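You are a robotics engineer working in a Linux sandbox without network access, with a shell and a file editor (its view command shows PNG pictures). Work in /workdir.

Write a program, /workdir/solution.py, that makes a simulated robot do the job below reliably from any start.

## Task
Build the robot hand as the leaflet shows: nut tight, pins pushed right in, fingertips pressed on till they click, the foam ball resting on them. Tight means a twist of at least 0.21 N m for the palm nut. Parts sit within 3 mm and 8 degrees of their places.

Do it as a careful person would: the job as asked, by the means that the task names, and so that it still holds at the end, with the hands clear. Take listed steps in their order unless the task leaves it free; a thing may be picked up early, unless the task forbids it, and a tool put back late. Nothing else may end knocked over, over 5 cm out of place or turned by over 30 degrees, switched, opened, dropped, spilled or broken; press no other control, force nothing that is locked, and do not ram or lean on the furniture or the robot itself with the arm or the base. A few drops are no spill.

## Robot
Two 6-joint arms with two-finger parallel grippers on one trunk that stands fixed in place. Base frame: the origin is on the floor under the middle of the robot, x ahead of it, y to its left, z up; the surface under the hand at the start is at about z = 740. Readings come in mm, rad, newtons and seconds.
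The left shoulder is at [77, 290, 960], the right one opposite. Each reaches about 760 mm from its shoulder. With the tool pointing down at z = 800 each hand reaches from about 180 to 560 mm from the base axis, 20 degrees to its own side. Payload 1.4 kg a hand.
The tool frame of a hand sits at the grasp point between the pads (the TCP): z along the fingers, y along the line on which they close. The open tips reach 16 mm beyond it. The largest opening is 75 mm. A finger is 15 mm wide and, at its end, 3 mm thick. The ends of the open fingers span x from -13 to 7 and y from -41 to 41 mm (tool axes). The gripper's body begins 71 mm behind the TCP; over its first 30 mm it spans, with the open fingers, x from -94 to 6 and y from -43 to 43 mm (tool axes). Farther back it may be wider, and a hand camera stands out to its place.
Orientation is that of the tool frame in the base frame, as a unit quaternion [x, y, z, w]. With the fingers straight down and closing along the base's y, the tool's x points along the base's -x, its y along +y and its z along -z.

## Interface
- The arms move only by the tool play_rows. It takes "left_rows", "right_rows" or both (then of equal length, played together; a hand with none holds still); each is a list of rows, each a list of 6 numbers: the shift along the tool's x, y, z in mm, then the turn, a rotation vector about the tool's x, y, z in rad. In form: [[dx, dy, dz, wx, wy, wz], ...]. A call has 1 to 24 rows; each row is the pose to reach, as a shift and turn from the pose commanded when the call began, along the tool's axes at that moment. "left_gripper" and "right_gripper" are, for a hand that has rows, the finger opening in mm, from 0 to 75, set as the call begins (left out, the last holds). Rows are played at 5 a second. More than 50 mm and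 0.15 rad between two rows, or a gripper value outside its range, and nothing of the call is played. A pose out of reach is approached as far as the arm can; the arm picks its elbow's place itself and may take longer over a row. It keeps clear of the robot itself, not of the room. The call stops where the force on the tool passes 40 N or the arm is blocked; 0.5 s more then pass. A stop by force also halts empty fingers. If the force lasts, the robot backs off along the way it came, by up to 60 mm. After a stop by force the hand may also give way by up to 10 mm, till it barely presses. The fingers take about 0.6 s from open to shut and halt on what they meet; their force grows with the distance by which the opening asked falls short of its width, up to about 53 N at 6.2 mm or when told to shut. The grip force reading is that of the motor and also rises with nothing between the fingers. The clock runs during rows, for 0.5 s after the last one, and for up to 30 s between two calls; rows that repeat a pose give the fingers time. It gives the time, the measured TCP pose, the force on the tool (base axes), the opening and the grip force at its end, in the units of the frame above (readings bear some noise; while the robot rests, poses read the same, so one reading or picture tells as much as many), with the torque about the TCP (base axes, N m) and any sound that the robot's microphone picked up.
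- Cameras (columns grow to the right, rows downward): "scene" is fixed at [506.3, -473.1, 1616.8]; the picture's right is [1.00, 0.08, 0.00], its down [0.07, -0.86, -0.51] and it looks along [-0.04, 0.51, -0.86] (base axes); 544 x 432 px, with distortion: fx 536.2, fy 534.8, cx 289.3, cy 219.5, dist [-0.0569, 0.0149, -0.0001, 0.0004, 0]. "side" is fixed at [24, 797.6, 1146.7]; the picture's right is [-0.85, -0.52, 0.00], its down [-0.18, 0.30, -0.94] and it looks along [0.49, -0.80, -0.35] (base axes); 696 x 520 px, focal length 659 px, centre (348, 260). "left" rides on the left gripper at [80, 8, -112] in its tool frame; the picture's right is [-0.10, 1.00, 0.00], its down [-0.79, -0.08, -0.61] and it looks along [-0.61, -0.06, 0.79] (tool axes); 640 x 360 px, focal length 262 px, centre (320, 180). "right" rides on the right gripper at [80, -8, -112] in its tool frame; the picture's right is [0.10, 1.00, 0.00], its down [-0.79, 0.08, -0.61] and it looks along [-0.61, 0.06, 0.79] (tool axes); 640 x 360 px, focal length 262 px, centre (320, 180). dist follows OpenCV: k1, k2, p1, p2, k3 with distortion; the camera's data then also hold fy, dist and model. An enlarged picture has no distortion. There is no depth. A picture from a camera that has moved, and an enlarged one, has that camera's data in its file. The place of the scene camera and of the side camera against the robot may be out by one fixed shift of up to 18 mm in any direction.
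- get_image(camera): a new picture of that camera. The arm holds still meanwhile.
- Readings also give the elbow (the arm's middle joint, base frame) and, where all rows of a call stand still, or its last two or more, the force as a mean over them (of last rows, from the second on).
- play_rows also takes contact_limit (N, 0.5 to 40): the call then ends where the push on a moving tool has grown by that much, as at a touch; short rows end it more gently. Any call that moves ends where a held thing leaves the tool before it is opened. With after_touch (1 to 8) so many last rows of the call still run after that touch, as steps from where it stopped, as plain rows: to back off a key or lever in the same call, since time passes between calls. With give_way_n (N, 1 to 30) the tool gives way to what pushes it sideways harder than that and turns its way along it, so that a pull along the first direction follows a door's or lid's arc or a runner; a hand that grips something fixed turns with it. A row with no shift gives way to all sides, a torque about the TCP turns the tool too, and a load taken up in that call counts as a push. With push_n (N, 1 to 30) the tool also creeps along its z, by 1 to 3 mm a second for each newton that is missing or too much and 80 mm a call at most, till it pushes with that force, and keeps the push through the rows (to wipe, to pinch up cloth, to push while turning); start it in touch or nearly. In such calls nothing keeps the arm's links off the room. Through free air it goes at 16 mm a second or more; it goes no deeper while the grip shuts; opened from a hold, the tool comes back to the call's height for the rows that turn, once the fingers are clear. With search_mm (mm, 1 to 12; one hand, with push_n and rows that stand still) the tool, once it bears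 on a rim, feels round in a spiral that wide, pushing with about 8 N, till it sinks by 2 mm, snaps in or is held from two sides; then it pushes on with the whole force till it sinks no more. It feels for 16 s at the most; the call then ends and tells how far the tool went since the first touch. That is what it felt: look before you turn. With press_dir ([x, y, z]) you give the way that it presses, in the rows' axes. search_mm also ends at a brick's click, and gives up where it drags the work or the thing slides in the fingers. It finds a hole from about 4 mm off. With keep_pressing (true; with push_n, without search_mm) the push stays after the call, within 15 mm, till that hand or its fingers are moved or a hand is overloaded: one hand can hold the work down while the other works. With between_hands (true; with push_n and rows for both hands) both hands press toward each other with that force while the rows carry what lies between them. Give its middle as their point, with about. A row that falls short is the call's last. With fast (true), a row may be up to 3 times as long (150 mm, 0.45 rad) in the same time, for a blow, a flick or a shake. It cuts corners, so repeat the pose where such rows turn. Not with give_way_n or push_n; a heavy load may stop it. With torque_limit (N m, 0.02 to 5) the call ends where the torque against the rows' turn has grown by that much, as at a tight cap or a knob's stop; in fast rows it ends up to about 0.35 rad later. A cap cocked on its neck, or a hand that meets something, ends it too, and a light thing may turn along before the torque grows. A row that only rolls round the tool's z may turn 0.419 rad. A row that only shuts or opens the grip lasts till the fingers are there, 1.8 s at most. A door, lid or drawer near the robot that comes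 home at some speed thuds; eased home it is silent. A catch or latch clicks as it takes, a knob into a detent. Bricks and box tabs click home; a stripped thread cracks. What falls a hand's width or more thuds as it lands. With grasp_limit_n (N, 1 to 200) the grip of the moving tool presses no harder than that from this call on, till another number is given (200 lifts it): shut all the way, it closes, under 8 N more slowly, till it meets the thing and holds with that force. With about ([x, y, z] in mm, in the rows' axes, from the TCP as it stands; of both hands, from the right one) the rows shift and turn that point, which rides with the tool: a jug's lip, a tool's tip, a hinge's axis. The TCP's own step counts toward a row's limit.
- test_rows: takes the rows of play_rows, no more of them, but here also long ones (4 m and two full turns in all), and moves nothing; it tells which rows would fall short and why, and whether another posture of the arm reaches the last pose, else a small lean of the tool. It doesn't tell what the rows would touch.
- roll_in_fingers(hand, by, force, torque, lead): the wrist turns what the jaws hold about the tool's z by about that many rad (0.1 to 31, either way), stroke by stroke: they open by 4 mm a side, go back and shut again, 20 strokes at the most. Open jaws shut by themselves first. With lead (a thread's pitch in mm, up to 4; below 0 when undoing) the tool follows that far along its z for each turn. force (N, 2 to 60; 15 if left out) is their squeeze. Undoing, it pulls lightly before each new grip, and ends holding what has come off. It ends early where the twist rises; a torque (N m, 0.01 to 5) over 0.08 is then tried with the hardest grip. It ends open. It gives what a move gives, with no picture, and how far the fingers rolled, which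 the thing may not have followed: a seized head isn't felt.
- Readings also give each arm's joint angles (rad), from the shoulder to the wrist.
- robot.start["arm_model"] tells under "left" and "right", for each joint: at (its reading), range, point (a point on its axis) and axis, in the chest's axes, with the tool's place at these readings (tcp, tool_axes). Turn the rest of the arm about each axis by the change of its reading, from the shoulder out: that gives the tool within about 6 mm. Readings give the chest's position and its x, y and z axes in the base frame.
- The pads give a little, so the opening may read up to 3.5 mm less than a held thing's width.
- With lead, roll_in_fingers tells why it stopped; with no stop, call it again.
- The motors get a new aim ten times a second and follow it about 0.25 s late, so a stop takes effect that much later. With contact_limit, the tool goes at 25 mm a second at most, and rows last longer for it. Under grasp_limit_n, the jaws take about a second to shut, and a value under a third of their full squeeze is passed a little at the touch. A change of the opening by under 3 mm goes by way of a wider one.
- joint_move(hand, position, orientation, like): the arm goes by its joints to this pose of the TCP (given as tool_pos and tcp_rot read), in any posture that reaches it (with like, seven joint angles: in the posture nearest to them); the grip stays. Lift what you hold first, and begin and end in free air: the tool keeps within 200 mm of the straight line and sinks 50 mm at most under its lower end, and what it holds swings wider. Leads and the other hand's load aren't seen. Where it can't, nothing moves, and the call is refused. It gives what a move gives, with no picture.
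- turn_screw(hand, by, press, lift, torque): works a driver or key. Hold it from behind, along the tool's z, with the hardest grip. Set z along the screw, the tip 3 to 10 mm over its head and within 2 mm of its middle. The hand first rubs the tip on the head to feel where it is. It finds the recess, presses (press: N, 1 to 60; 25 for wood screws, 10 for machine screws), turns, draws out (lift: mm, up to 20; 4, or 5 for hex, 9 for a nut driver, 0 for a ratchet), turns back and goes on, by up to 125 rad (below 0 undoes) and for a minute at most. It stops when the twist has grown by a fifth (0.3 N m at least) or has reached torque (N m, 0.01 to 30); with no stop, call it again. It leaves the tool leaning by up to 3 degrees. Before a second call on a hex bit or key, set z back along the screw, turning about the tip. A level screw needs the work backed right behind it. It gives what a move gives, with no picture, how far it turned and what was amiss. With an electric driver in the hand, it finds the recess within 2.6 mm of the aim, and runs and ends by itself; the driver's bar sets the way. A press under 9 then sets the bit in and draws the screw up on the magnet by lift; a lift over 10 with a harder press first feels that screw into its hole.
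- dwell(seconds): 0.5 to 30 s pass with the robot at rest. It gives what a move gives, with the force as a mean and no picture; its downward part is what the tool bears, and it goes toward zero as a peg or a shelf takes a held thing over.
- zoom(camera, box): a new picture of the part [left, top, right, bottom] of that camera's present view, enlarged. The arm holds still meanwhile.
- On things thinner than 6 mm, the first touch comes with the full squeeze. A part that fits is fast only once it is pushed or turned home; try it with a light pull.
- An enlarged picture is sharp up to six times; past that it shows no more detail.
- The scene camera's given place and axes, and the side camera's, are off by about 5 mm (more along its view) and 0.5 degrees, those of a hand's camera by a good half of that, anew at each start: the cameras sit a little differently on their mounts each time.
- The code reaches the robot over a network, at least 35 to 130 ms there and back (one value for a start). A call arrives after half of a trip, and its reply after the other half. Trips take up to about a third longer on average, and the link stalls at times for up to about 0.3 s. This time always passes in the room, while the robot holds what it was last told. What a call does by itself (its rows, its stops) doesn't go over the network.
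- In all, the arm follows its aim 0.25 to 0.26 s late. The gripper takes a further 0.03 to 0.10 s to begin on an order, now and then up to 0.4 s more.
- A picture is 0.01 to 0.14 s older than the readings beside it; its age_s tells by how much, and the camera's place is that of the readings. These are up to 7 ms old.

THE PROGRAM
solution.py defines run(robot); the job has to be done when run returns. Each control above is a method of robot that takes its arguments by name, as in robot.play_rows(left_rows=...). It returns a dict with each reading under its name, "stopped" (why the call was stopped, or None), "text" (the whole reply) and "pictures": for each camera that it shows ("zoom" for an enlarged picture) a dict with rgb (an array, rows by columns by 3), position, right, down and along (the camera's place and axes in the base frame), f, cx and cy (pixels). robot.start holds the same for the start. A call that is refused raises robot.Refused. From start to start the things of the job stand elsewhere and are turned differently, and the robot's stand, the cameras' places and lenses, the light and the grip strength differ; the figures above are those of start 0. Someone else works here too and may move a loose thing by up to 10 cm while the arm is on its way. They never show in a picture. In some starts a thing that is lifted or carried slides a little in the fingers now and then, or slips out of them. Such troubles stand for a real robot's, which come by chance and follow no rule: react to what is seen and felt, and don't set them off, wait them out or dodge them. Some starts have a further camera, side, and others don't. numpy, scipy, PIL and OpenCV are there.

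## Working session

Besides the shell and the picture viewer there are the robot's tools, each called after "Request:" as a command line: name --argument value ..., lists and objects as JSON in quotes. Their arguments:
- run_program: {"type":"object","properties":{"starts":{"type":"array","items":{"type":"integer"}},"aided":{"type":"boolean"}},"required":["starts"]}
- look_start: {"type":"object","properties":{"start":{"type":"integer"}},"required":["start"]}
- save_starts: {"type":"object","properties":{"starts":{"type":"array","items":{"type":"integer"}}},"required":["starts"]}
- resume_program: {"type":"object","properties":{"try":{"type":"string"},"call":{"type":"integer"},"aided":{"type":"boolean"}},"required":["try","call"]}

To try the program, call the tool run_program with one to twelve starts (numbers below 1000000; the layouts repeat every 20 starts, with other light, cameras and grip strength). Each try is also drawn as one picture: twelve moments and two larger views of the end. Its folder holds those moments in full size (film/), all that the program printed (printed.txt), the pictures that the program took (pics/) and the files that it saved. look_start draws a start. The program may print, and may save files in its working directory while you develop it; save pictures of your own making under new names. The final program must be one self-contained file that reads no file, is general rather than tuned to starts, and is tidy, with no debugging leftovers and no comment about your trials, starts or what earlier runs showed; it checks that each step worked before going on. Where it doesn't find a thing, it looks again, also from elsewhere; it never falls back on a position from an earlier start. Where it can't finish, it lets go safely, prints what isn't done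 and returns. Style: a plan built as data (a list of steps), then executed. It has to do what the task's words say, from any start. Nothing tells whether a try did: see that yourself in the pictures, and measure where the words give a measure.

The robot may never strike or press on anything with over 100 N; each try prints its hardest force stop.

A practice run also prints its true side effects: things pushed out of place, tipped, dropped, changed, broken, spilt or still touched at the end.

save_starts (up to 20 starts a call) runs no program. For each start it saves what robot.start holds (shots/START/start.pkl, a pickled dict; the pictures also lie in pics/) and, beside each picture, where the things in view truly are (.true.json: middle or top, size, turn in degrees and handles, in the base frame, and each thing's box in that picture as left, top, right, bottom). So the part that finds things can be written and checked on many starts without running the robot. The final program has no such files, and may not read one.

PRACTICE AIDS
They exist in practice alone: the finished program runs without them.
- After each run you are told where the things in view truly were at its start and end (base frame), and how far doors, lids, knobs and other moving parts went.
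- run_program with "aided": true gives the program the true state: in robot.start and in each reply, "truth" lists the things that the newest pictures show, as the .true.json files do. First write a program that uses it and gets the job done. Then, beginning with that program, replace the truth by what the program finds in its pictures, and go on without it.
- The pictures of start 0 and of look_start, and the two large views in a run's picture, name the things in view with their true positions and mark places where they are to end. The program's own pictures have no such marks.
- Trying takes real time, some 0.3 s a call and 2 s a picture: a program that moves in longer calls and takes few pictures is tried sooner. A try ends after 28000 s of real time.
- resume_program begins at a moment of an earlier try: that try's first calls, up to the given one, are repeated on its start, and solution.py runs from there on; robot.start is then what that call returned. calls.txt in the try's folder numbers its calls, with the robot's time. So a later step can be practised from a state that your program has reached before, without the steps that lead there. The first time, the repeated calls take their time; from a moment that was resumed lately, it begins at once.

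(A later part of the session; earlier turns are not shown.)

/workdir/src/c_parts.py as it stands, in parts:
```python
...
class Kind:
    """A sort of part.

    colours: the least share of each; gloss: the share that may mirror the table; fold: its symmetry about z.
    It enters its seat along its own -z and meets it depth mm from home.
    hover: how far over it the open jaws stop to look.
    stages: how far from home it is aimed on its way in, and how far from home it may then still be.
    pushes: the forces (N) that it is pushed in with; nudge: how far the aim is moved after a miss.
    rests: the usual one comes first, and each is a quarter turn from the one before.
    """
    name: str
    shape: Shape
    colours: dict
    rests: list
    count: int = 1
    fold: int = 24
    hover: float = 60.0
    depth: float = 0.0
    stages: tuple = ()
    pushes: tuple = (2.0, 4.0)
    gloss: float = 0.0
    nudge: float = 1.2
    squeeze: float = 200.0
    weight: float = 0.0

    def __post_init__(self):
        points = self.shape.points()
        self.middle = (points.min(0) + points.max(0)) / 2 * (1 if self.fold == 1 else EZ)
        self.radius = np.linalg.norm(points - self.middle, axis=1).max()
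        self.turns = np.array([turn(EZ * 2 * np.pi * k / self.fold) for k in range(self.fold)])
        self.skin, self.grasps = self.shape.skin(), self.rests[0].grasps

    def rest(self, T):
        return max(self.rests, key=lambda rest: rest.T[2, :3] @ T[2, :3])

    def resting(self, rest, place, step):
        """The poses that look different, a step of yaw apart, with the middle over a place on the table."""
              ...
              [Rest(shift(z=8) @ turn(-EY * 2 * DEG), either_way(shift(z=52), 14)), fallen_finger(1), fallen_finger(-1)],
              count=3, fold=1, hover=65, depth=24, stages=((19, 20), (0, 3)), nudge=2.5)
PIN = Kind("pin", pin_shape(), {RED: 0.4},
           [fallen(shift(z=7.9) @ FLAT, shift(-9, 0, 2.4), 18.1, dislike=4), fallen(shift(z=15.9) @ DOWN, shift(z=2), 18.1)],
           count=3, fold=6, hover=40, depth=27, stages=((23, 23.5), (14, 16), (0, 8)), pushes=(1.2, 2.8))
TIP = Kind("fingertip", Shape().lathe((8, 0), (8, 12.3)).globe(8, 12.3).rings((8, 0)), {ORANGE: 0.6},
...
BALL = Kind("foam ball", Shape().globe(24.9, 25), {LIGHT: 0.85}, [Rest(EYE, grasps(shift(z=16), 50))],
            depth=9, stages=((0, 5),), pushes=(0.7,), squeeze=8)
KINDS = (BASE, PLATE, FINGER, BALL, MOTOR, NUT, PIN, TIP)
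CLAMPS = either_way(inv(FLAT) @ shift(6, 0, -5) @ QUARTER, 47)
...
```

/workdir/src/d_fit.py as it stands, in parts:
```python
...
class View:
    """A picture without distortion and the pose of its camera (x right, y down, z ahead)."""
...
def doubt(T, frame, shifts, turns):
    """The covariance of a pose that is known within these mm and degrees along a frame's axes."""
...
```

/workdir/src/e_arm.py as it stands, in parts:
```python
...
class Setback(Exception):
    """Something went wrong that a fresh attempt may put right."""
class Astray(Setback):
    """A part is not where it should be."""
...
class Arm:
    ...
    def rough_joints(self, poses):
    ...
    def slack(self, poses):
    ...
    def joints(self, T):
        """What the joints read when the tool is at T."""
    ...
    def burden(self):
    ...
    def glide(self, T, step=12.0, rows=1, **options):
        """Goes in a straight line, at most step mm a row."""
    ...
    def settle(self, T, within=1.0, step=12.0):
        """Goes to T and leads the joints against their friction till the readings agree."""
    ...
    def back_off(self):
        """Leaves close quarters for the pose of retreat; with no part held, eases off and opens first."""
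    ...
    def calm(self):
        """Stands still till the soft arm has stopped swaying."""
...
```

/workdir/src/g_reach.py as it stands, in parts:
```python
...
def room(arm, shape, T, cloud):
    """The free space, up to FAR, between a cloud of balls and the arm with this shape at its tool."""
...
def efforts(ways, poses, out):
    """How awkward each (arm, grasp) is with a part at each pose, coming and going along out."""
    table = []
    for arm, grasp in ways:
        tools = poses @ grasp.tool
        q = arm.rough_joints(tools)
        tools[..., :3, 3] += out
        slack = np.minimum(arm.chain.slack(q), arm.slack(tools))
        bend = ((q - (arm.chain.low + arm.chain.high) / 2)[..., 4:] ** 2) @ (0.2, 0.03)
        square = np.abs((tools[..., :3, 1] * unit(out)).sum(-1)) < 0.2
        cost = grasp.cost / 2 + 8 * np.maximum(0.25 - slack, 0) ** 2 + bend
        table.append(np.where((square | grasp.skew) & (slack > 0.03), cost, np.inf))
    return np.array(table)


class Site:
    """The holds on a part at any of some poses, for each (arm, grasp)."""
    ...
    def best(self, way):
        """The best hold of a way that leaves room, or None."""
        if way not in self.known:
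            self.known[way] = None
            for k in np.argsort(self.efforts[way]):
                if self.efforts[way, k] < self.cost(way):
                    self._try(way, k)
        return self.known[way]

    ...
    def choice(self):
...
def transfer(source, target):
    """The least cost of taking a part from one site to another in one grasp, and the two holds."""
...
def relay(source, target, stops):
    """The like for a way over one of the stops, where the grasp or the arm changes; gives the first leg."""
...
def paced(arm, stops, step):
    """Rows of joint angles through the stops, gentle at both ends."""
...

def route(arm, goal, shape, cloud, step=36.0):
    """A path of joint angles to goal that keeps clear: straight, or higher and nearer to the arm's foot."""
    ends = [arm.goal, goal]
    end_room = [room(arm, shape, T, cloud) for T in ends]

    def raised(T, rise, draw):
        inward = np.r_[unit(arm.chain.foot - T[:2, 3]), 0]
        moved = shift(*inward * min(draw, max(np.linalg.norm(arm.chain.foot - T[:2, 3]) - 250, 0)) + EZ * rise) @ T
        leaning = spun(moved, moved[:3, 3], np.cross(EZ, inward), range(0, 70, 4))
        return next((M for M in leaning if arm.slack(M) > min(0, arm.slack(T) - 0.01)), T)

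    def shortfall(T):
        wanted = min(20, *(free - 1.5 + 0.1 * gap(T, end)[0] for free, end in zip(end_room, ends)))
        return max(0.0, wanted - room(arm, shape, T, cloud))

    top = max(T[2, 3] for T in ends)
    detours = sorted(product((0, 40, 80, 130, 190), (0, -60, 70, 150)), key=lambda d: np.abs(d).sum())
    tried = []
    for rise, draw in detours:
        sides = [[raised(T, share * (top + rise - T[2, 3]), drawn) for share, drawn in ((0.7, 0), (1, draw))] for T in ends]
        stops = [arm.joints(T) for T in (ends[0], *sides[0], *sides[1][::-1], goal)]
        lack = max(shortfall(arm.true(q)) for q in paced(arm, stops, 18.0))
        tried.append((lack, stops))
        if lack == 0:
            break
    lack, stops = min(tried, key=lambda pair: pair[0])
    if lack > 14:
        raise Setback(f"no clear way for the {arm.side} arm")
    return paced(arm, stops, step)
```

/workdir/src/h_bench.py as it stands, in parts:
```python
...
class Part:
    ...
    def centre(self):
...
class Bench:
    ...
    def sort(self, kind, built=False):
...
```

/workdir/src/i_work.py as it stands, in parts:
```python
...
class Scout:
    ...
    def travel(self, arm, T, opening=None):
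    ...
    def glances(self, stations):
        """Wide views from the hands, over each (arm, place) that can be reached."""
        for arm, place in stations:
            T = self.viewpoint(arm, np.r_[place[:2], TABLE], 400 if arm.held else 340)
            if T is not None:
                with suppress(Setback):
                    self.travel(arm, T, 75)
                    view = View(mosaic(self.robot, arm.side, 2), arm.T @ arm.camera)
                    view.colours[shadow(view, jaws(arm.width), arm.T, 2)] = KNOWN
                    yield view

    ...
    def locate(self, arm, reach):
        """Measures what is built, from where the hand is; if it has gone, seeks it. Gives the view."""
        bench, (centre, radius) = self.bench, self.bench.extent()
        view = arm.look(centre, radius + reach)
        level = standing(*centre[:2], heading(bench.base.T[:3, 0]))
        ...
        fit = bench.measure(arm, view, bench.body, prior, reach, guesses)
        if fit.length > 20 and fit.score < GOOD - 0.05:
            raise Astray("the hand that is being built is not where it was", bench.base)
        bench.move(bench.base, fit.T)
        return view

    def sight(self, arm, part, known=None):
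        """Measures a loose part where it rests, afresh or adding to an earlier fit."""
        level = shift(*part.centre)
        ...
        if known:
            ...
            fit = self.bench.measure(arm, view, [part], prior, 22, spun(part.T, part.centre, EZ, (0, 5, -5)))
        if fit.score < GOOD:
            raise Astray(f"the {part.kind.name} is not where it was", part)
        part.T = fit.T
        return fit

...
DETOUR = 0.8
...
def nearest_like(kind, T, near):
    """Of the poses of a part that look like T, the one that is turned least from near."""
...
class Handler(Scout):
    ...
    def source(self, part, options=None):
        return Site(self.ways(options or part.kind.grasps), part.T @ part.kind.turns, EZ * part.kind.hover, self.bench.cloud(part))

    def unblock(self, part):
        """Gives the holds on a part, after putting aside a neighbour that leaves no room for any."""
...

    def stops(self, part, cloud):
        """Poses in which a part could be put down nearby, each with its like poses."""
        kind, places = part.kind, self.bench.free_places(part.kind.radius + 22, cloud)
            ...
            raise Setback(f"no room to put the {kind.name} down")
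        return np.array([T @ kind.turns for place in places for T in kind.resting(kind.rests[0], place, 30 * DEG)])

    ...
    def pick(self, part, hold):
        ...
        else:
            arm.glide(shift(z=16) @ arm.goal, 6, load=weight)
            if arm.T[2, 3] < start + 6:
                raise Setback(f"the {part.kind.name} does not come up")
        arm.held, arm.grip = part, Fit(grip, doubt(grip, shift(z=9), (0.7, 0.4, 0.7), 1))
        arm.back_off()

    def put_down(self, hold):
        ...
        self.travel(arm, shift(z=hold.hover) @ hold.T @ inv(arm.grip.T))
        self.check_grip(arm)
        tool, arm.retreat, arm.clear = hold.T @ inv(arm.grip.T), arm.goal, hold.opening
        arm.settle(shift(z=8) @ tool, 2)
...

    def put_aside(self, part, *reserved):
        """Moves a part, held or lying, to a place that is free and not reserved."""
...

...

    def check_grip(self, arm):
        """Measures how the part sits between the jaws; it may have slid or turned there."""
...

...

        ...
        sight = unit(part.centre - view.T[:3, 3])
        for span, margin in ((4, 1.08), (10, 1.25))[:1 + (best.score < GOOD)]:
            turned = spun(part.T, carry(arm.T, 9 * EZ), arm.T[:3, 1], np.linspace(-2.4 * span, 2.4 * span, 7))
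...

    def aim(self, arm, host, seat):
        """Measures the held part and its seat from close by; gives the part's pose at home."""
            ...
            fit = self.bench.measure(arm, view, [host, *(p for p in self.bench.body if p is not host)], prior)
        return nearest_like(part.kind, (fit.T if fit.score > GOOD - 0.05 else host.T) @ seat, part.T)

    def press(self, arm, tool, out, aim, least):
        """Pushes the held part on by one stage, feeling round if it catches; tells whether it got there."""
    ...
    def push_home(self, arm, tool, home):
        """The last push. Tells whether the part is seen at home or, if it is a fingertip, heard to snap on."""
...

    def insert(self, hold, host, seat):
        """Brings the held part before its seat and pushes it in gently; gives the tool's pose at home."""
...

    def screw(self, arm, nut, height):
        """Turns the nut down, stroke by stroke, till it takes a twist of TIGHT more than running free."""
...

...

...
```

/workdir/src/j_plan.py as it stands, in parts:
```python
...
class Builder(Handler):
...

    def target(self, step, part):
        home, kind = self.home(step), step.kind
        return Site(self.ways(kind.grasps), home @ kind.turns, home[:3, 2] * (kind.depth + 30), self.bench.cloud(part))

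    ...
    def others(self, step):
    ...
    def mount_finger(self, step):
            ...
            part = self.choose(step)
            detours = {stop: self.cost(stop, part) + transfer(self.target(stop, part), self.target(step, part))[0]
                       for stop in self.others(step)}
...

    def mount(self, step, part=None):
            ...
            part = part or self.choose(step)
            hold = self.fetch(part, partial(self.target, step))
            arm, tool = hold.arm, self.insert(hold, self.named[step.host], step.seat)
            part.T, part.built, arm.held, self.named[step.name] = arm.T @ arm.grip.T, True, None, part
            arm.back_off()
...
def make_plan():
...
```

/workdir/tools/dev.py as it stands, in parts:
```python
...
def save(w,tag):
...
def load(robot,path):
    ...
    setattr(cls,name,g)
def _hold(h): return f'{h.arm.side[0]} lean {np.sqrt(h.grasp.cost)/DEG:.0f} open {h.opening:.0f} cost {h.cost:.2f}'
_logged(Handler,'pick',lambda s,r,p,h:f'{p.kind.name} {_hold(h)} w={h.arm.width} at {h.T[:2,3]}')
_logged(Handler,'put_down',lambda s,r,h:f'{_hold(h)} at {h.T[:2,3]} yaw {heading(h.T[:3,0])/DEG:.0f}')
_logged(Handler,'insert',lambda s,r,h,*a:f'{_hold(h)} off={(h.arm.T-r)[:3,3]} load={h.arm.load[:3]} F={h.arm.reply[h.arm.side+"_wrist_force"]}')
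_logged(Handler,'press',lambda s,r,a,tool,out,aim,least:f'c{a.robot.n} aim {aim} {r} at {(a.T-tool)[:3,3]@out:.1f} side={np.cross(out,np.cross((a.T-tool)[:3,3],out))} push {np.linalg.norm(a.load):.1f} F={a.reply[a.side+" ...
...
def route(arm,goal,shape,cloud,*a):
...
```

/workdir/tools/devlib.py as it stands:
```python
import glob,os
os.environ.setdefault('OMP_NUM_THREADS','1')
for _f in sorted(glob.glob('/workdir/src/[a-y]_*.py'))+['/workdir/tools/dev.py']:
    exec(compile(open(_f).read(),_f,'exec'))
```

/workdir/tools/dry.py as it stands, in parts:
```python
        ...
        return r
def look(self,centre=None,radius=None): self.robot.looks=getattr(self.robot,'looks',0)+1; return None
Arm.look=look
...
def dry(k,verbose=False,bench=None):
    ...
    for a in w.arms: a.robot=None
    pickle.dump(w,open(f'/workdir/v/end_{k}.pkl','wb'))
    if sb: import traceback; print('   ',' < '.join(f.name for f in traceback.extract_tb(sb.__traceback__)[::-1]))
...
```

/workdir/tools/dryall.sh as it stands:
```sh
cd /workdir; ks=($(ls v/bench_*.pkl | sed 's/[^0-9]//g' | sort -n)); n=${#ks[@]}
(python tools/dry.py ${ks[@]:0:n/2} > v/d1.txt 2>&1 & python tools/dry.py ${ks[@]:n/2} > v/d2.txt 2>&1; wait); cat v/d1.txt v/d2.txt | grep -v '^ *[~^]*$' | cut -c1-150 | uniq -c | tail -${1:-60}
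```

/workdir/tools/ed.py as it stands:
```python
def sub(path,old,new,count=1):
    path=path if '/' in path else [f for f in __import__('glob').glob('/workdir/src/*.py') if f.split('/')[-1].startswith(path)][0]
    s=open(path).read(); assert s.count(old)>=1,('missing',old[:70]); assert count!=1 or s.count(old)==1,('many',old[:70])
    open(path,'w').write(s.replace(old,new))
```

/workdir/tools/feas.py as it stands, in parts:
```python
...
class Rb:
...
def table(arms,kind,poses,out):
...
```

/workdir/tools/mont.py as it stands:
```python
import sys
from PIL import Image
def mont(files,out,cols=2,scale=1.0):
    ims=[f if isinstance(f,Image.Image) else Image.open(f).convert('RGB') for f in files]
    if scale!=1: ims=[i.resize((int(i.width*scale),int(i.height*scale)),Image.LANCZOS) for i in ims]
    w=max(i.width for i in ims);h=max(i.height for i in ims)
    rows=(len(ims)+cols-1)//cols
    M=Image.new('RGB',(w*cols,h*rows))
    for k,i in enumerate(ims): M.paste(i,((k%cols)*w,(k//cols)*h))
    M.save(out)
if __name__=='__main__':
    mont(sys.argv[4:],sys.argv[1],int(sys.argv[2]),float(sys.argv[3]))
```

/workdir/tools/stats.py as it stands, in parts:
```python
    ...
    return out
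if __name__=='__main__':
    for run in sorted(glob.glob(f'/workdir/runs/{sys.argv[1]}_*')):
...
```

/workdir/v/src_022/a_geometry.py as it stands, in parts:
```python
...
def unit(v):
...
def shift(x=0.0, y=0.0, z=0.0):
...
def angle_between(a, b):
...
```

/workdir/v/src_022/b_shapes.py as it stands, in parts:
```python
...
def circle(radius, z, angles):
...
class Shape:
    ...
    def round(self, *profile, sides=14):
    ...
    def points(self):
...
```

```bash
cd /workdir && cat > /tmp/e1.py <<'EOF'
import sys; sys.path.insert(0,'tools')
from ed import sub
sub('c_','''        return max(self.rests, key=lambda rest: rest.T[2, :3] @ T[2, :3])''',
'''        return max(self.rests, key=lambda rest: ((rest.T @ self.turns)[:, 2, :3] @ T[2, :3]).max())''')
sub('c_','''    pushes: the forces (N) that it is pushed in with; nudge: how far the aim is moved after a miss.
''','''    pushes: the forces (N) that it is pushed in with; nudge: how far the aim is moved after a miss.
    sinks: how far from home it may be let go; pace: how far it is carried in a row.
''')
sub('c_','''    nudge: float = 1.2
''','''    nudge: float = 1.2
    sinks: float = 4.0
    pace: float = 24.0
''')
sub('c_','''stages=((19, 20), (0, 3)), nudge=2.5)''','''stages=((19, 20), (0, 3)), nudge=2.5, sinks=11)''')
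sub('c_','''(0, 8)), pushes=(1.2, 2.8))''','''(0, 8)), pushes=(1.2, 2.8), sinks=9)''')
sub('c_','''pushes=(0.7,), squeeze=8)''','''pushes=(0.7,), sinks=6, pace=12, squeeze=8)''')
sub('g_','''        q = arm.rough_joints(tools)
        tools[..., :3, 3] += out
''','''        q = arm.rough_joints(tools)
        above = (tools[..., 2, :3] @ WRIST.points().T).min(-1) + tools[..., 2, 3] > TABLE + 2
        tools[..., :3, 3] += out
''')
sub('g_','''(square | grasp.skew) & (slack > 0.03)''','''(square | grasp.skew) & above & (slack > 0.03)''')
sub('g_','''            for k in np.argsort(self.efforts[way]):''','''            for k in np.argsort(self.efforts[way])[:48]:''')
sub('g_','''def route(arm, goal, shape, cloud, step=36.0):
    """A path of joint angles to goal that keeps clear: straight, or higher and nearer to the arm's foot."""
''','''def route(arm, goal, shape, cloud):
    """A path of joint angles to goal that keeps clear: straight, or higher and nearer to the arm's foot.

    A held part is kept low over the table for as long as there is room.
    """
''')
sub('g_','''    top = max(T[2, 3] for T in ends)
    detours = sorted(product((0, 40, 80, 130, 190), (0, -60, 70, 150)), key=lambda d: np.abs(d).sum())
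    tried = []
    for rise, draw in detours:
        sides = [[raised(T, share * (top + rise - T[2, 3]), drawn) for share, drawn in ((0.7, 0), (1, draw))] for T in ends]
        stops = [arm.joints(T) for T in (ends[0], *sides[0], *sides[1][::-1], goal)]
        lack''','''    def ways():
        back, top = (ends[0] - goal)[:3, 3], max(T[2, 3] for T in ends)
        for rise, short in product((0, 30), (100, 150)):
            if arm.held and back[2] + rise < -30 and np.linalg.norm(back[:2]) > short:
                beside = shift(*unit(back[:2]) * short) @ goal
                yield raised(ends[0], rise, 0), raised(beside, back[2] + rise, 0), raised(beside, rise, 0)
        for rise, draw in sorted(product((0, 40, 80, 130, 190), (0, -60, 70, 150)), key=lambda d: np.abs(d).sum()):
            sides = [[raised(T, share * (top + rise - T[2, 3]), drawn) for share, drawn in ((0.7, 0), (1, draw))] for T in ends]
            yield *sides[0], *sides[1][::-1]

    tried = []
    for between in ways():
        if arm.slack(np.array(between)).min() < min(0, arm.slack(np.array(ends)).min() - 0.01):
            continue
        stops = [arm.joints(T) for T in (ends[0], *between, goal)]
        lack''')
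sub('g_','''    return paced(arm, stops, step)
''','''    return paced(arm, stops, arm.held.kind.pace if arm.held else 36.0)
''')

sub('i_','''                    self.travel(arm, T, 75)
                    view = View(mosaic''','''                    self.travel(arm, T, 75)
                    arm.calm()
                    view = View(mosaic''')
sub('i_','''        """Measures what is built, from where the hand is; if it has gone, seeks it. Gives the view."""''',
'''        """Measures what is built, from where the hand is, and gives the view."""''')
sub('i_','''        if fit.length > 20 and fit.score < GOOD - 0.05:
            raise Astray''','''        if fit.length > 20 and fit.score < GOOD - 0.05:
            if reach < 20:
                return self.locate(arm, 20)
            raise Astray''')
sub('i_','''        if fit.score < GOOD:
            raise Astray(f"the {part.kind.name} is not''','''        if fit.score < GOOD:
            if known:
                return self.sight(arm, part)
            raise Astray(f"the {part.kind.name} is not''')
sub('i_','''self.ways(options or part.kind.grasps), part.T''','''self.ways(options or part.rest.grasps), part.T''')
sub('i_','''    def stops(self, part, cloud):
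        """Poses in which a part could be put down nearby, each with its like poses."""''','''    def stops(self, part, rest, cloud):
        """Poses in which a part could be put down nearby, each with its like poses."""''')
sub('i_','''kind.resting(kind.rests[0], place, 30 * DEG)''','''kind.resting(rest, place, 30 * DEG)''')
sub('i_','''            arm.glide(shift(z=16) @ arm.goal, 6, load=weight)
            if arm.T[2, 3] < start + 6:
                raise Setback(f"the {part.kind.name} does not come up")
        arm.held, arm.grip = part, Fit(grip, doubt(grip, shift(z=9), (0.7, 0.4, 0.7), 1))
''','''            for rise in (16, 12, 8):
                if arm.T[2, 3] < start + 6:
                    arm.glide(shift(z=rise) @ arm.goal, 6, load=weight)
            if arm.T[2, 3] < start + 6:
                raise Setback(f"the {part.kind.name} does not come up")
        arm.held, arm.origin = part, replace(hold, T=part.T)
        arm.grip = Fit(grip, doubt(grip, shift(z=9), (0.7, 0.4, 0.7), 1))
''')
s=open('src/i_work.py').read()
a=s.index('    def put_aside('); b=s.index('    def check_grip(')
s=s[:a]+'''    def spare(self, ways, rest, reserved, part):
        """The holds on a part at the places that are free and not reserved."""
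        cloud = np.vstack([self.bench.cloud(part), *reserved])
        return Site(ways, self.stops(part, rest, cloud).reshape(-1, 4, 4), EZ * part.kind.hover, cloud)

    def put_aside(self, part, *reserved, rest=None):
        self.put_down(self.fetch(part, partial(self.spare, self.ways(part.rest.grasps), rest or part.rest, reserved)))

    def put_back(self, arm):
        """Frees a hand: a finger that stood goes back where it stood, anything else on the table."""
        part = arm.held
        rest = part.kind.rest(arm.origin.T)
        if rest is UPRIGHT:
            self.insert(arm.origin)
            part.T, arm.held = arm.origin.T, None
            return arm.back_off()
        hold = self.spare([(arm, arm.origin.grasp)], rest, (), part).choice()
        if not hold:
            raise Setback(f"no way to put the {part.kind.name} down")
        self.put_down(hold)

    def stand_up(self, part):
        """Turns a part that has fallen back into its usual rest, a quarter turn at a time."""
        rests = part.kind.rests
        while part.rest is not rests[0] and rests[0] is not UPRIGHT:
            self.put_aside(part, rest=rests[rests.index(part.rest) - 1])

    def fetch(self, part, target):
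        """Picks a part up in a grasp that suits target(part), if need be by way of a stop on the table."""
        for _ in range(4):
            source, seat = self.unblock(part), target(part)
            cost, take, leave = transfer(source, seat)
            if cost > 1.5 and part.rest is not UPRIGHT:
                detour, first, stop = relay(source, seat, self.stops(part, part.rest, source.cloud))
                if detour + DETOUR < cost:
                    self.pick(part, first)
                    self.put_down(stop)
                    continue
            if take:
                self.pick(part, take)
                return leave
        raise Setback(f"no grasp takes the {part.kind.name} to its place")

'''+s[b:]
open('src/i_work.py','w').write(s)
sub('c_','''KINDS = (BASE''','''UPRIGHT = FINGER.rests[0]
KINDS = (BASE''')
sub('i_','''    def check_grip(self, arm):''','''    def check_grip(self, arm, far=True):''')
sub('i_','''[:1 + (best.score < GOOD)]''','''[:1 + (far and best.score < GOOD)]''')
sub('i_','''        return nearest_like(part.kind, (fit.T if fit.score > GOOD - 0.05 else host.T) @ seat, part.T)''',
'''        if fit.score < GOOD - 0.05:
            self.locate(arm, 6)
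            fit.T = host.T
        return nearest_like(part.kind, fit.T @ seat, part.T)''')
sub('i_','''        self.check_grip(arm)
        return (inv(home) @ part.T)[2, 3] < part.kind.stages[-1][1] + 1 and angle_between(part.T[:3, 2], out) < 10 * DEG''',
'''        self.check_grip(arm, far=False)
        return (inv(home) @ part.T)[2, 3] < part.kind.sinks and angle_between(part.T[:3, 2], out) < 10 * DEG''')
s=open('src/i_work.py').read()
a=s.index('    def insert('); b=s.index('    def screw(')
s=s[:a]+'''    def insert(self, hold, host=None, seat=None):
        """Brings the held part before its seat on a host, or to the hold's own pose, and pushes it in gently."""
        arm, part, home = hold.arm, hold.arm.held, hold.T
        kind = part.kind
        self.travel(arm, home @ shift(z=kind.depth + 30) @ inv(arm.grip.T))
        arm.retreat, arm.clear, arm.heard = arm.goal, hold.opening, ""
        for nudge in np.multiply(kind.nudge, (0, 1, -1, 2, -2)):
            self.check_grip(arm)
            if host:
                self.locate(arm, 6)
                home = nearest_like(kind, host.T @ seat, part.T)
                arm.settle(home @ shift(z=kind.depth + 13) @ inv(arm.grip.T), 1.5, 8)
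                home = self.aim(arm, host, seat)
            out = home[:3, 2]
            tool = shift(*nudge * unit(np.cross(arm.T[:3, 1], out))) @ home @ inv(arm.grip.T)
            arm.settle(shift(*out * (kind.depth + 4)) @ tool, 0.8, 4)
            inside = all(self.press(arm, tool, out, *stage) for stage in kind.stages)
            if (inside or gap(arm.T, tool)[0] < kind.sinks) and self.push_home(arm, tool, home):
                arm.retreat = tool @ shift(z=-50) if hold.grasp.skew else shift(*out * (kind.depth + 30)) @ tool
                return
            arm.glide(shift(*out * (kind.depth + 25)) @ tool, 4, load=arm.burden())
        raise Setback(f"the {kind.name} does not go in")

'''+s[b:]
open('src/i_work.py','w').write(s)

sub('j_','''    def target(self, step, part):
        home, kind = self.home(step), step.kind
        return Site(self.ways(kind.grasps), home @ kind.turns, home[:3, 2] * (kind.depth + 30), self.bench.cloud(part))''',
'''    def target(self, step, part, rest=None):
        home, kind, ways = self.home(step), step.kind, self.ways((rest or part.rest).grasps)
        return Site(ways, home @ kind.turns, home[:3, 2] * (kind.depth + 30), self.bench.cloud(part))''')
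sub('j_','''            detours = {stop: self.cost(stop, part) + transfer(self.target(stop, part), self.target(step, part))[0]''',
'''            detours = {stop: self.cost(stop, part) + transfer(*(self.target(s, part, UPRIGHT) for s in (stop, step)))[0]''')
sub('j_','''            hold = self.fetch(part, partial(self.target, step))
            arm, tool = hold.arm, self.insert(hold, self.named[step.host], step.seat)
''','''            self.stand_up(part)
            hold = self.fetch(part, partial(self.target, step))
            self.insert(hold, self.named[step.host], step.seat)
            arm = hold.arm
''')
sub('tools/dev.py','''f'{_hold(h)} off={(h.arm.T-r)[:3,3]} load''','''f'{_hold(h)} load''')
sub('tools/dev.py','''def _hold(h): return f'{h.arm.side[0]} lean {np.sqrt(h.grasp.cost)/DEG:.0f} open''','''def _hold(h): return f'{h.arm.side[0]} lean {-np.arcsin((h.T@h.grasp.tool)[2,0])/DEG:.0f} open''')
EOF
python /tmp/e1.py && time tools/dryall.sh
```

```text
bash: tools/dryall.sh: Permission denied

real	0m0.000s
user	0m0.000s
sys	0m0.000s
```

```bash
cd /workdir && chmod +x tools/*.sh && time tools/dryall.sh
```

```text
      1 Traceback (most recent call last):
      1   File "/workdir/tools/dry.py", line 40, in <module>
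      1     for k in sys.argv[1:]: dry(int(k),len(sys.argv)==2)
      1   File "/workdir/tools/dry.py", line 33, in dry
      1     t0=time.time(); sb=w.work()
      1   File "/workdir/src/j_plan.py", line 228, in work
      1     self.todo[0].action(self, self.todo[0])
      1   File "/workdir/src/j_plan.py", line 111, in set_base
      1     self.put_aside(part, balls(carry(site, Shape().round((82, 0), (82, 190)).skin(12)), 2))
      1   File "/workdir/src/i_work.py", line 265, in put_aside
      1     self.put_down(self.fetch(part, partial(self.spare, self.ways(part.rest.grasps), rest or part.rest, reserved)))
      1   File "/workdir/tools/dev.py", line 74, in g
      1     r=f(self,*a,**k); dlog(' ',name,text(self,r,*a)); return r
      1   File "/workdir/src/i_work.py", line 252, in put_down
      1     self.check_grip(arm)
      1   File "/workdir/src/i_work.py", line 315, in check_grip
      1     sight = unit(part.centre - view.T[:3, 3])
      1 AttributeError: 'NoneType' object has no attribute 'T'
      1 Traceback (most recent call last):
      1   File "/workdir/tools/dry.py", line 40, in <module>
      1     for k in sys.argv[1:]: dry(int(k),len(sys.argv)==2)
      1   File "/workdir/tools/dry.py", line 33, in dry
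      1     t0=time.time(); sb=w.work()
      1   File "/workdir/src/j_plan.py", line 228, in work
      1     self.todo[0].action(self, self.todo[0])
      1   File "/workdir/src/j_plan.py", line 111, in set_base
      1     self.put_aside(part, balls(carry(site, Shape().round((82, 0), (82, 190)).skin(12)), 2))
      1   File "/workdir/src/i_work.py", line 265, in put_aside
      1     self.put_down(self.fetch(part, partial(self.spare, self.ways(part.rest.grasps), rest or part.rest, reserved)))
      1   File "/workdir/tools/dev.py", line 74, in g
      1     r=f(self,*a,**k); dlog(' ',name,text(self,r,*a)); return r
      1   File "/workdir/src/i_work.py", line 252, in put_down
      1     self.check_grip(arm)
      1   File "/workdir/src/i_work.py", line 315, in check_grip
      1     sight = unit(part.centre - view.T[:3, 3])
      1 AttributeError: 'NoneType' object has no attribute 'T'
real	0m5.919s
user	0m10.118s
sys	0m0.244s
```

```bash
cd /workdir && python - <<'EOF'
import sys; sys.path.insert(0,'tools')
from ed import sub
sub('tools/dry.py',"""'looks',0)+1; return None""","""'looks',0)+1; return Fit(self.T@self.camera,None)""")
EOF
time tools/dryall.sh
```

```text
      1 0 left 0 calls 385 looks 135 t 708 cpu 60
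      1 stand the wrist base within reach: no grasp takes the motor to its place
      1 1 left 23 calls 0 looks 0 t 0 cpu 3
      1     fetch < put_aside < set_base < work
      1 2 left 0 calls 389 looks 137 t 732 cpu 52
      1 3 left 0 calls 394 looks 140 t 733 cpu 59
      1 4 left 0 calls 398 looks 138 t 723 cpu 54
      1    lag (np.float64(71.3248557660265), np.float64(0.2304133581244297))
      1    lag (np.float64(71.57667118807164), np.float64(0.2257120493073275))
      1 5 left 0 calls 368 looks 132 t 664 cpu 39
      1 6 left 0 calls 368 looks 132 t 680 cpu 61
      1 put the second finger on the palm plate: no grasp takes the finger to its place
      1 7 left 13 calls 156 looks 57 t 276 cpu 19
      1     fetch < mount < mount_finger < work
      1 8 left 0 calls 363 looks 137 t 642 cpu 44
      1 stand the wrist base within reach: no clear way for the left arm
      1 9 left 23 calls 41 looks 9 t 82 cpu 15
      1     route < route < fly < travel < reach_for < pick < g < fetch < put_aside < set_base < work
      1 10 left 0 calls 395 looks 140 t 731 cpu 66
      1 11 left 0 calls 352 looks 129 t 631 cpu 57
      1 12 left 0 calls 437 looks 147 t 800 cpu 52
      1 13 left 0 calls 422 looks 146 t 778 cpu 59
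      1 14 left 0 calls 348 looks 126 t 646 cpu 39
      1 15 left 0 calls 389 looks 135 t 706 cpu 50
      1 16 left 0 calls 368 looks 132 t 673 cpu 58
      1 17 left 0 calls 363 looks 132 t 649 cpu 47
      1 18 left 0 calls 378 looks 137 t 689 cpu 41
      1 put the second pin on the palm plate: no grasp takes the pin to its place
      1 19 left 9 calls 275 looks 94 t 495 cpu 32
      1     fetch < mount < work
real	8m23.208s
user	15m3.762s
sys	0m0.483s
```

```bash
cd /workdir && for k in 1 7 9 19 5; do echo "== $k"; grep -v 'inspect\|press' v/dry_$k.txt | cut -c1-110 | head -24; done; cat > /tmp/p.py <<'EOF'
import sys; sys.path.insert(0,'/workdir/tools')
from feas import *
for k in (1,7,9,19,5):
    b=pickle.load(open(f'/workdir/v/bench_{k}.pkl','rb'))
    print(k,[(p.kind.name[:7],*np.round(p.centre[:2]).astype(int).tolist()) for p in b.parts])
    w=Builder(Rb(k),make_plan()); print([a.chain.foot for a in w.arms], w.arms[0].chain.points[0])
print(w.arms[0].chain.low,w.arms[0].chain.high, w.arms[0].chain.upper,w.arms[0].chain.fore,w.arms[0].chain.drop,w.arms[0].chain.wrist,w.arms[0].chain.offset,w.arms[0].chain.points[1])
EOF
python /tmp/p.py; python tools/mont.py v/m.png 2 1.3 shots/{1,7,9,19}/pics/*scene.png
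```

```text
== 1
== 7
  pick motor l lean 1 open 46 cost 0.00 w=25 at [423.7 242.5]
  put_down l lean -0 open 46 cost 0.00 at [392. 492.] yaw 30
  pick wrist base l lean -0 open 28 cost 0.00 w=7 at [251.2 151.3]
  put_down l lean -0 open 28 cost 0.00 at [413. 282.] yaw -36
  pick motor l lean -0 open 46 cost 0.00 w=25 at [392. 492.]
  insert l lean -0 open 46 cost 0.12 load=[-0. -0. -4.] F=[-0.4, -0.7, 0.9]
  pick motor l lean 1 open 46 cost 0.00 w=25 at [466.5 369.4]
  insert l lean -0 open 46 cost 0.16 load=[-0. -0. -4.] F=[-0.4, -0.7, 0.9]
  pick motor l lean 12 open 46 cost 0.02 w=25 at [562.2 311.7]
  insert l lean 11 open 46 cost 0.35 load=[-0. -0. -4.] F=[-0.4, -0.7, 0.9]
  pick palm plate l lean 0 open 48 cost 0.02 w=27 at [318.5 391. ]
  insert l lean -0 open 37 cost 0.16 load=[-0. -0. -4.] F=[-0.4, -0.7, 0.9]
  pick palm nut l lean 0 open 48 cost 0.00 w=27 at [304.5 547.8]
  insert l lean -0 open 48 cost 0.31 load=[-0. -0. -4.] F=[-0.4, -0.7, 0.9]
  pick finger l lean 15 open 34 cost 0.03 w=13 at [519. 104.]
  insert l lean 11 open 34 cost 0.08 load=[-0. -0. -4.] F=[-0.4, -0.7, 0.9]
== 9
  pick pin l lean 1 open 38 cost 0.01 w=17.1 at [367.2  36.7]
  put_down l lean -0 open 38 cost 0.00 at [428.8 594. ] yaw 30
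  pick motor l lean 11 open 46 cost 0.03 w=25 at [498.2  97.9]
  put_down l lean 11 open 46 cost 0.02 at [539. 450.] yaw 15
  pick palm nut l lean -22 open 48 cost 0.76 w=27 at [529.5 196.2]
   tight route [5, 2, 3, 7, 11, 9, 9, 9, 12, 16, 20, 26, 30, 30, 30, 30, 30, 30, 30, 27, 30, 30, 30, 30, 30, 3
  put_down l lean -22 open 48 cost 0.15 at [245. 471.] yaw 45
== 19
  pick pin l lean -32 open 38 cost 0.84 w=17.1 at [198.6  43.6]
  put_down l lean -33 open 38 cost 0.33 at [323.8 384. ] yaw 30
  pick pin l lean 1 open 38 cost 0.01 w=17.1 at [346.2 109.4]
  put_down l lean -0 open 38 cost 0.00 at [533. 303.] yaw 0
  pick fingertip l lean -0 open 36 cost 0.00 w=15 at [432.7 100.2]
  put_down l lean -0 open 36 cost 0.00 at [392. 387.] yaw 15
  pick fingertip l lean 0 open 36 cost 0.00 w=15 at [442.1 140.6]
  put_down l lean -0 open 36 cost 0.00 at [476. 303.] yaw 0
  pick wrist base l lean -0 open 28 cost 0.00 w=7 at [365.3 280.1]
  put_down l lean -0 open 28 cost 0.00 at [371. 114.] yaw -133
  pick motor l lean 0 open 46 cost 0.00 w=25 at [264.1 147.3]
  insert l lean -0 open 46 cost 0.14 load=[-0. -0. -4.] F=[0.4, 0.5, 0.7]
  pick motor l lean 1 open 46 cost 0.04 w=25 at [541.8 230.9]
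  insert l lean -0 open 46 cost 0.12 load=[-0. -0. -4.] F=[0.4, 0.5, 0.7]
  pick motor l lean 11 open 46 cost 0.02 w=25 at [542.8 171.2]
  insert l lean 11 open 46 cost 0.35 load=[-0. -0. -4.] F=[0.4, 0.5, 0.7]
  pick palm plate l lean -1 open 48 cost 0.00 w=27 at [276.3 490.2]
  insert l lean -0 open 48 cost 0.10 load=[-0. -0. -4.] F=[0.4, 0.5, 0.7]
  pick palm nut l lean -1 open 48 cost 0.01 w=27 at [442.9 563.3]
  insert l lean -0 open 48 cost 0.31 load=[-0. -0. -4.] F=[0.4, 0.5, 0.7]
  pick finger r lean 46 open 34 cost 0.32 w=13 at [ 485.9 -126. ]
  insert r lean 44 open 34 cost 0.39 load=[-0. -0. -4.] F=[0.2, 0.9, 0.8]
  pick finger l lean 24 open 34 cost 0.10 w=13 at [482.4  -3.4]
  insert l lean 22 open 34 cost 0.19 load=[-0. -0. -4.] F=[0.4, 0.5, 0.7]
== 5
  pick pin l lean -0 open 38 cost 0.02 w=17.1 at [362.5   3.9]
  put_down l lean -0 open 38 cost 0.00 at [449.8  75. ] yaw -30
  pick fingertip r lean -0 open 36 cost 0.00 w=15 at [448.7 -53. ]
  put_down r lean -0 open 36 cost 0.00 at [ 413. -159.] yaw 15
  pick wrist base r lean 34 open 28 cost 0.18 w=7 at [572.4 -15.7]
  put_down r lean 34 open 28 cost 0.18 at [350. -33.] yaw 45
  pick motor l lean 33 open 46 cost 0.17 w=25 at [650.2 180. ]
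  insert l lean 33 open 46 cost 0.49 load=[-0. -0. -4.] F=[0.4, -0.7, -0.1]
  pick motor l lean 32 open 46 cost 0.30 w=25 at [671.6 285.2]
  insert l lean 33 open 46 cost 0.37 load=[-0. -0. -4.] F=[0.4, -0.7, -0.1]
  pick motor l lean 22 open 46 cost 0.07 w=25 at [596.7 187.9]
  insert l lean 22 open 46 cost 0.35 load=[-0. -0. -4.] F=[0.4, -0.7, -0.1]
  pick palm plate l lean 10 open 48 cost 0.03 w=27 at [384.1 209.1]
  insert l lean 11 open 48 cost 0.08 load=[-0. -0. -4.] F=[0.4, -0.7, -0.1]
  pick palm nut l lean -1 open 48 cost 0.00 w=27 at [457.  447.3]
  insert l lean -0 open 48 cost 0.32 load=[-0. -0. -4.] F=[0.4, -0.7, -0.1]
  pick finger r lean 16 open 34 cost 0.02 w=13 at [ 565.2 -249.3]
  insert r lean 11 open 34 cost 0.42 load=[-0. -0. -4.] F=[-0.1, 0.6, 0.5]
  pick finger r lean 16 open 34 cost 0.02 w=13 at [ 556.1 -191.2]
  insert r lean 11 open 34 cost 0.21 load=[-0. -0. -4.] F=[-0.1, 0.6, 0.5]
  pick finger r lean 16 open 34 cost 0.02 w=13 at [ 574.3 -309.1]
  insert r lean 11 open 34 cost 0.02 load=[-0. -0. -4.] F=[-0.1, 0.6, 0.5]
  pick pin r lean -0 open 38 cost 0.01 w=17.1 at [ 429.1 -238.1]
  put_down r lean -0 open 38 cost 0.06 at [ 413.  -290.9] yaw 90
1 [('wrist b', 468, 80), ('palm pl', 679, 311), ('finger', 523, -214), ('finger', 491, -267), ('finger', 458, -320), ('foam ba', 373, -357), ('motor', 601, -104), ('motor', 589, -18), ('motor', 801, 177), ('palm nu', 601, 177), ('pin', 398, -27), ('pin', 363, -118), ('pin', 350, -46), ('fingert', 425, -196), ('fingert', 665, -104), ('fingert', 538, -71)]
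[array([ 59.9, 300.1]), array([  59.9, -299.9])] [ 59.9 300.1 919. ]
7 [('wrist b', 251, 151), ('palm pl', 318, 391), ('finger', 506, 104), ('finger', 507, 44), ('finger', 509, -16), ('foam ba', 443, -259), ('motor', 466, 369), ('motor', 562, 312), ('motor', 423, 242), ('palm nu', 304, 548), ('pin', 373, 28), ('pin', 389, 125), ('pin', 256, -82), ('fingert', 464, -110), ('fingert', 428, 61), ('fingert', 283, 28)]
[array([ 60.1, 300.1]), array([  60.1, -299.9])] [ 60.1 300.1 919.2]
9 [('palm pl', 390, 533), ('foam ba', 418, -281), ('pin', 324, -13), ('pin', 373, 35), ('pin', 373, -102), ('fingert', 441, -6), ('wrist b', 348, 147), ('motor', 506, 299), ('motor', 605, 145), ('palm nu', 529, 196), ('fingert', 496, -43), ('fingert', 517, 145), ('finger', 580, 38), ('motor', 498, 98), ('finger', 573, -83), ('finger', 573, -22)]
[array([ 60., 300.]), array([  60., -300.])] [ 60. 300. 919.]
19 [('wrist b', 365, 280), ('palm pl', 276, 490), ('finger', 472, -3), ('finger', 474, -64), ('finger', 476, -126), ('foam ba', 368, -198), ('motor', 264, 148), ('motor', 542, 231), ('motor', 543, 172), ('palm nu', 443, 564), ('pin', 269, 23), ('pin', 205, 44), ('pin', 352, 110), ('fingert', 433, 100), ('fingert', 442, 141), ('fingert', 339, 9)]
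[array([ 60., 300.]), array([  60., -300.])] [ 60.  300.  919.2]
5 [('wrist b', 572, -16), ('palm pl', 384, 209), ('finger', 543, -193), ('finger', 561, -311), ('finger', 552, -252), ('foam ba', 340, -315), ('motor', 650, 180), ('motor', 597, 188), ('motor', 672, 285), ('palm nu', 457, 447), ('pin', 434, -241), ('pin', 368, 4), ('pin', 349, -140), ('fingert', 444, -107), ('fingert', 383, -207), ('fingert', 449, -53)]
[array([ 60. , 300.1]), array([  60. , -299.9])] [ 60.  300.1 919. ]
[-2.6 -1.5  0.  -1.5  0.  -2.1] [3.  2.1 3.1 1.5 3.1 2.1] 263.99920454425626 252.2370710264453 74.04974504017682 [ -44.    -0.1 -166.2] 19.994499243541966 [ 77.7 309.4 959.9]
```

View /workdir/v/m.png

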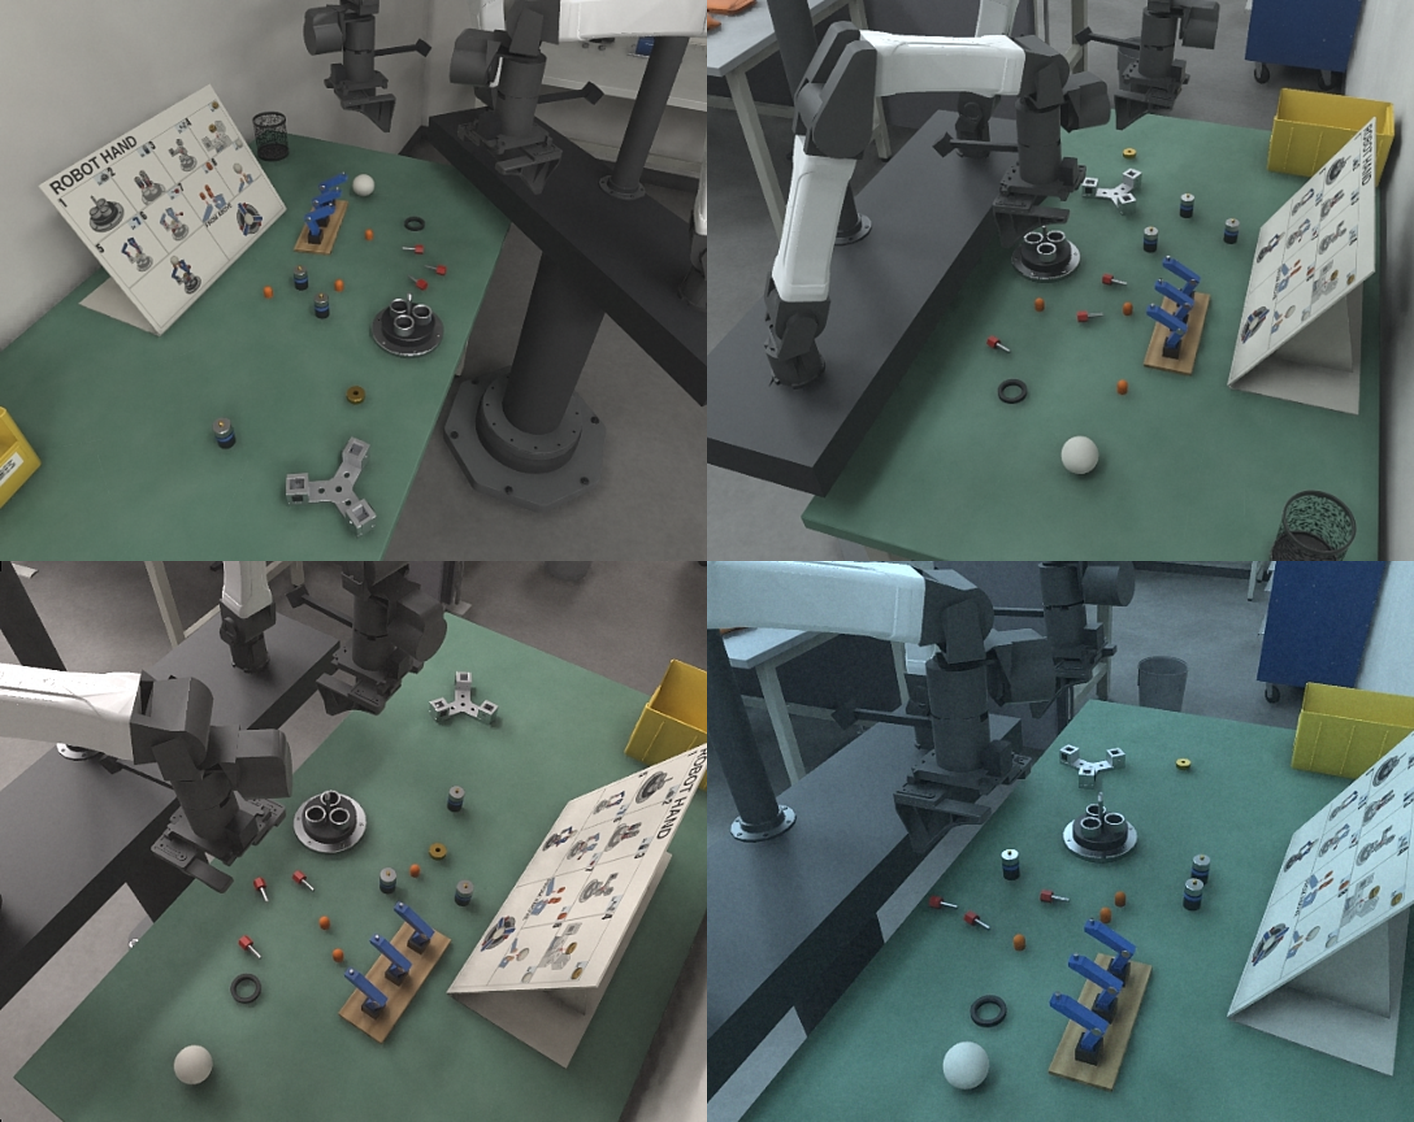

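```bash
cd /workdir && cat > tools/top.py <<'EOF'
"""top view of a dry run's end state"""
import sys; sys.path.insert(0,'/workdir/tools')
from feas import *
def top(b,name=''):
    im=np.zeros((*GRID.shape[:2],3),np.uint8); im[b.margin>0]=(40,90,50); im=cv2.resize(im,None,fx=2,fy=2,interpolation=0)
    c=b.cloud()
    for x,y,z,r in c[np.argsort(c[:,2])]:
        h=(z-TABLE)/250; cv2.circle(im,(int((y+600)/1.5),int((x-140)/1.5)),max(1,int(r/1.5)),(int(min(255,100+200*h)),int(max(0,200-200*h)),200),-1)
    im=np.ascontiguousarray(im[::-1,::-1]); cv2.putText(im,name,(10,30),0,1,(255,255,0),2); return im
if __name__=='__main__':
    ims=[top(pickle.load(open(f'/workdir/v/end_{k}.pkl','rb')).bench,k) for k in sys.argv[1:]]
    ims+=[ims[0]*0]*(len(ims)%2)
    Image.fromarray(np.vstack([np.hstack(ims[i:i+2]) for i in range(0,len(ims),2)])).save('/workdir/v/m.png')
EOF
python tools/top.py 1 7 9 19; cat > /tmp/p.py <<'EOF'
import sys; sys.path.insert(0,'/workdir/tools')
from feas import *
np.set_printoptions(precision=2)
for k in (7,19):
    w=pickle.load(open(f'/workdir/v/end_{k}.pkl','rb')); st=w.todo[0]
    for s in [st]+w.others(st):
        t=w.target(s,w.bench.sort(st.kind)[0]); print(k,s.text,'\n eff',t.efforts.min(1),'\n cost',np.array([t.cost(i) for i in range(len(t.ways))]))
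    for p in w.bench.sort(st.kind):
        t=w.source(p); print(p.centre,'\n eff',t.efforts.min(1),'\n cost',np.array([t.cost(i) for i in range(len(t.ways))]))
EOF
python /tmp/p.py | sed 's/  *inf/ -/g'
```

```text
7 put the second finger on the palm plate 
 eff [ - - - - - - - - - - 0.01 0.03 0.09 0.2  0.6 - 0.13 - - - - - - - - - - - - - - - - - - 0.62 - - -
 -] 
 cost [ - - - - - - - - - - 0.01 0.03 0.09 0.2  0.6 - - - - - - - - - - - - - - - - - - - - 0.62 - - -
 -]
7 put the third finger on the palm plate 
 eff [0.1  0.03 0.09 0.19 0.34 0.52 - - - - - - - - - - - - - - - - - - - - - - - - - - - - - - - - -
 -] 
 cost [0.1  0.03 0.09 0.19 0.34 1.3 - - - - - - - - - - - - - - - - - - - - - - - - - - - - - - - - -
 -]
[507.22  44.02 793.98] 
 eff [ - 0.27 0.09 0.2  0.34 0.51 - - - - - - - - - - - - - - - - - 0.21 0.36 0.54 - - - - - - - - - - - - -
 -] 
 cost [ - 0.27 0.09 0.2  0.34 0.51 - - - - - - - - - - - - - - - - - 0.21 0.36 0.54 - - - - - - - - - - - - -
 -]
[508.89 -15.98 793.27] 
 eff [ - - 0.12 0.21 0.36 0.53 - - - - - - - - - - - - - - - - 0.1  0.2  0.35 0.52 - - - - - - - - - - - - -
 -] 
 cost [ - - 0.12 0.21 0.36 0.53 - - - - - - - - - - - - - - - - 0.1  0.2  0.35 0.52 - - - - - - - - - - - - -
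 -]
19 put the second pin on the palm plate 
 eff [0.   0.07 0.39 0.92 - - 0.04 0.26 - - - - - - - - - - - - 0.08 0.18 0.55 - - - 0.12 0.24 0.46 0.76 0.05 0.14 0.39 0.8  1.37 2.04 0.15 0.32 0.57
 0.88] 
 cost [ - - - - - - - - - - - - - - - - - - - - - - - - - - - - - - 0.32 - - - - - 0.76 - -
 -]
19 put the third pin on the palm plate 
 eff [0.21 0.51 - - - - 0.15 0.26 0.47 0.78 0.04 0.12 0.37 0.78 1.36 2.02 0.08 0.36 0.59 0.88 0.21 0.25 0.31 0.69 1.22 1.84 - - - - - - - - - - - - -
 1.07] 
 cost [ - - - - - - - - - - 0.31 - - - - - 0.56 - - 1.64 - - - - 2.1  2.6 - - - - - - - - - - - - -
 1.83]
[329.02 387.03 747.9 ] 
 eff [0.   0.1 - - - - 0.04 0.15 0.33 - - - - - - - - - - - - - - - - - - - - - - - - - - - - - -
 -] 
 cost [0.   0.1 - - - - 0.04 0.15 - - - - - - - - - - - - - - - - - - - - - - - - - - - - - - -
 -]
[539.02 303.09 747.9 ] 
 eff [0.   0.07 0.29 0.66 1.18 1.78 - - - - - - - - - - - - - - - - - - - - - - - - - - - - - - - - -
 -] 
 cost [0.   0.07 0.29 0.66 1.18 2.5 - - - - - - - - - - - - - - - - - - - - - - - - - - - - - - - - -
 -]
```

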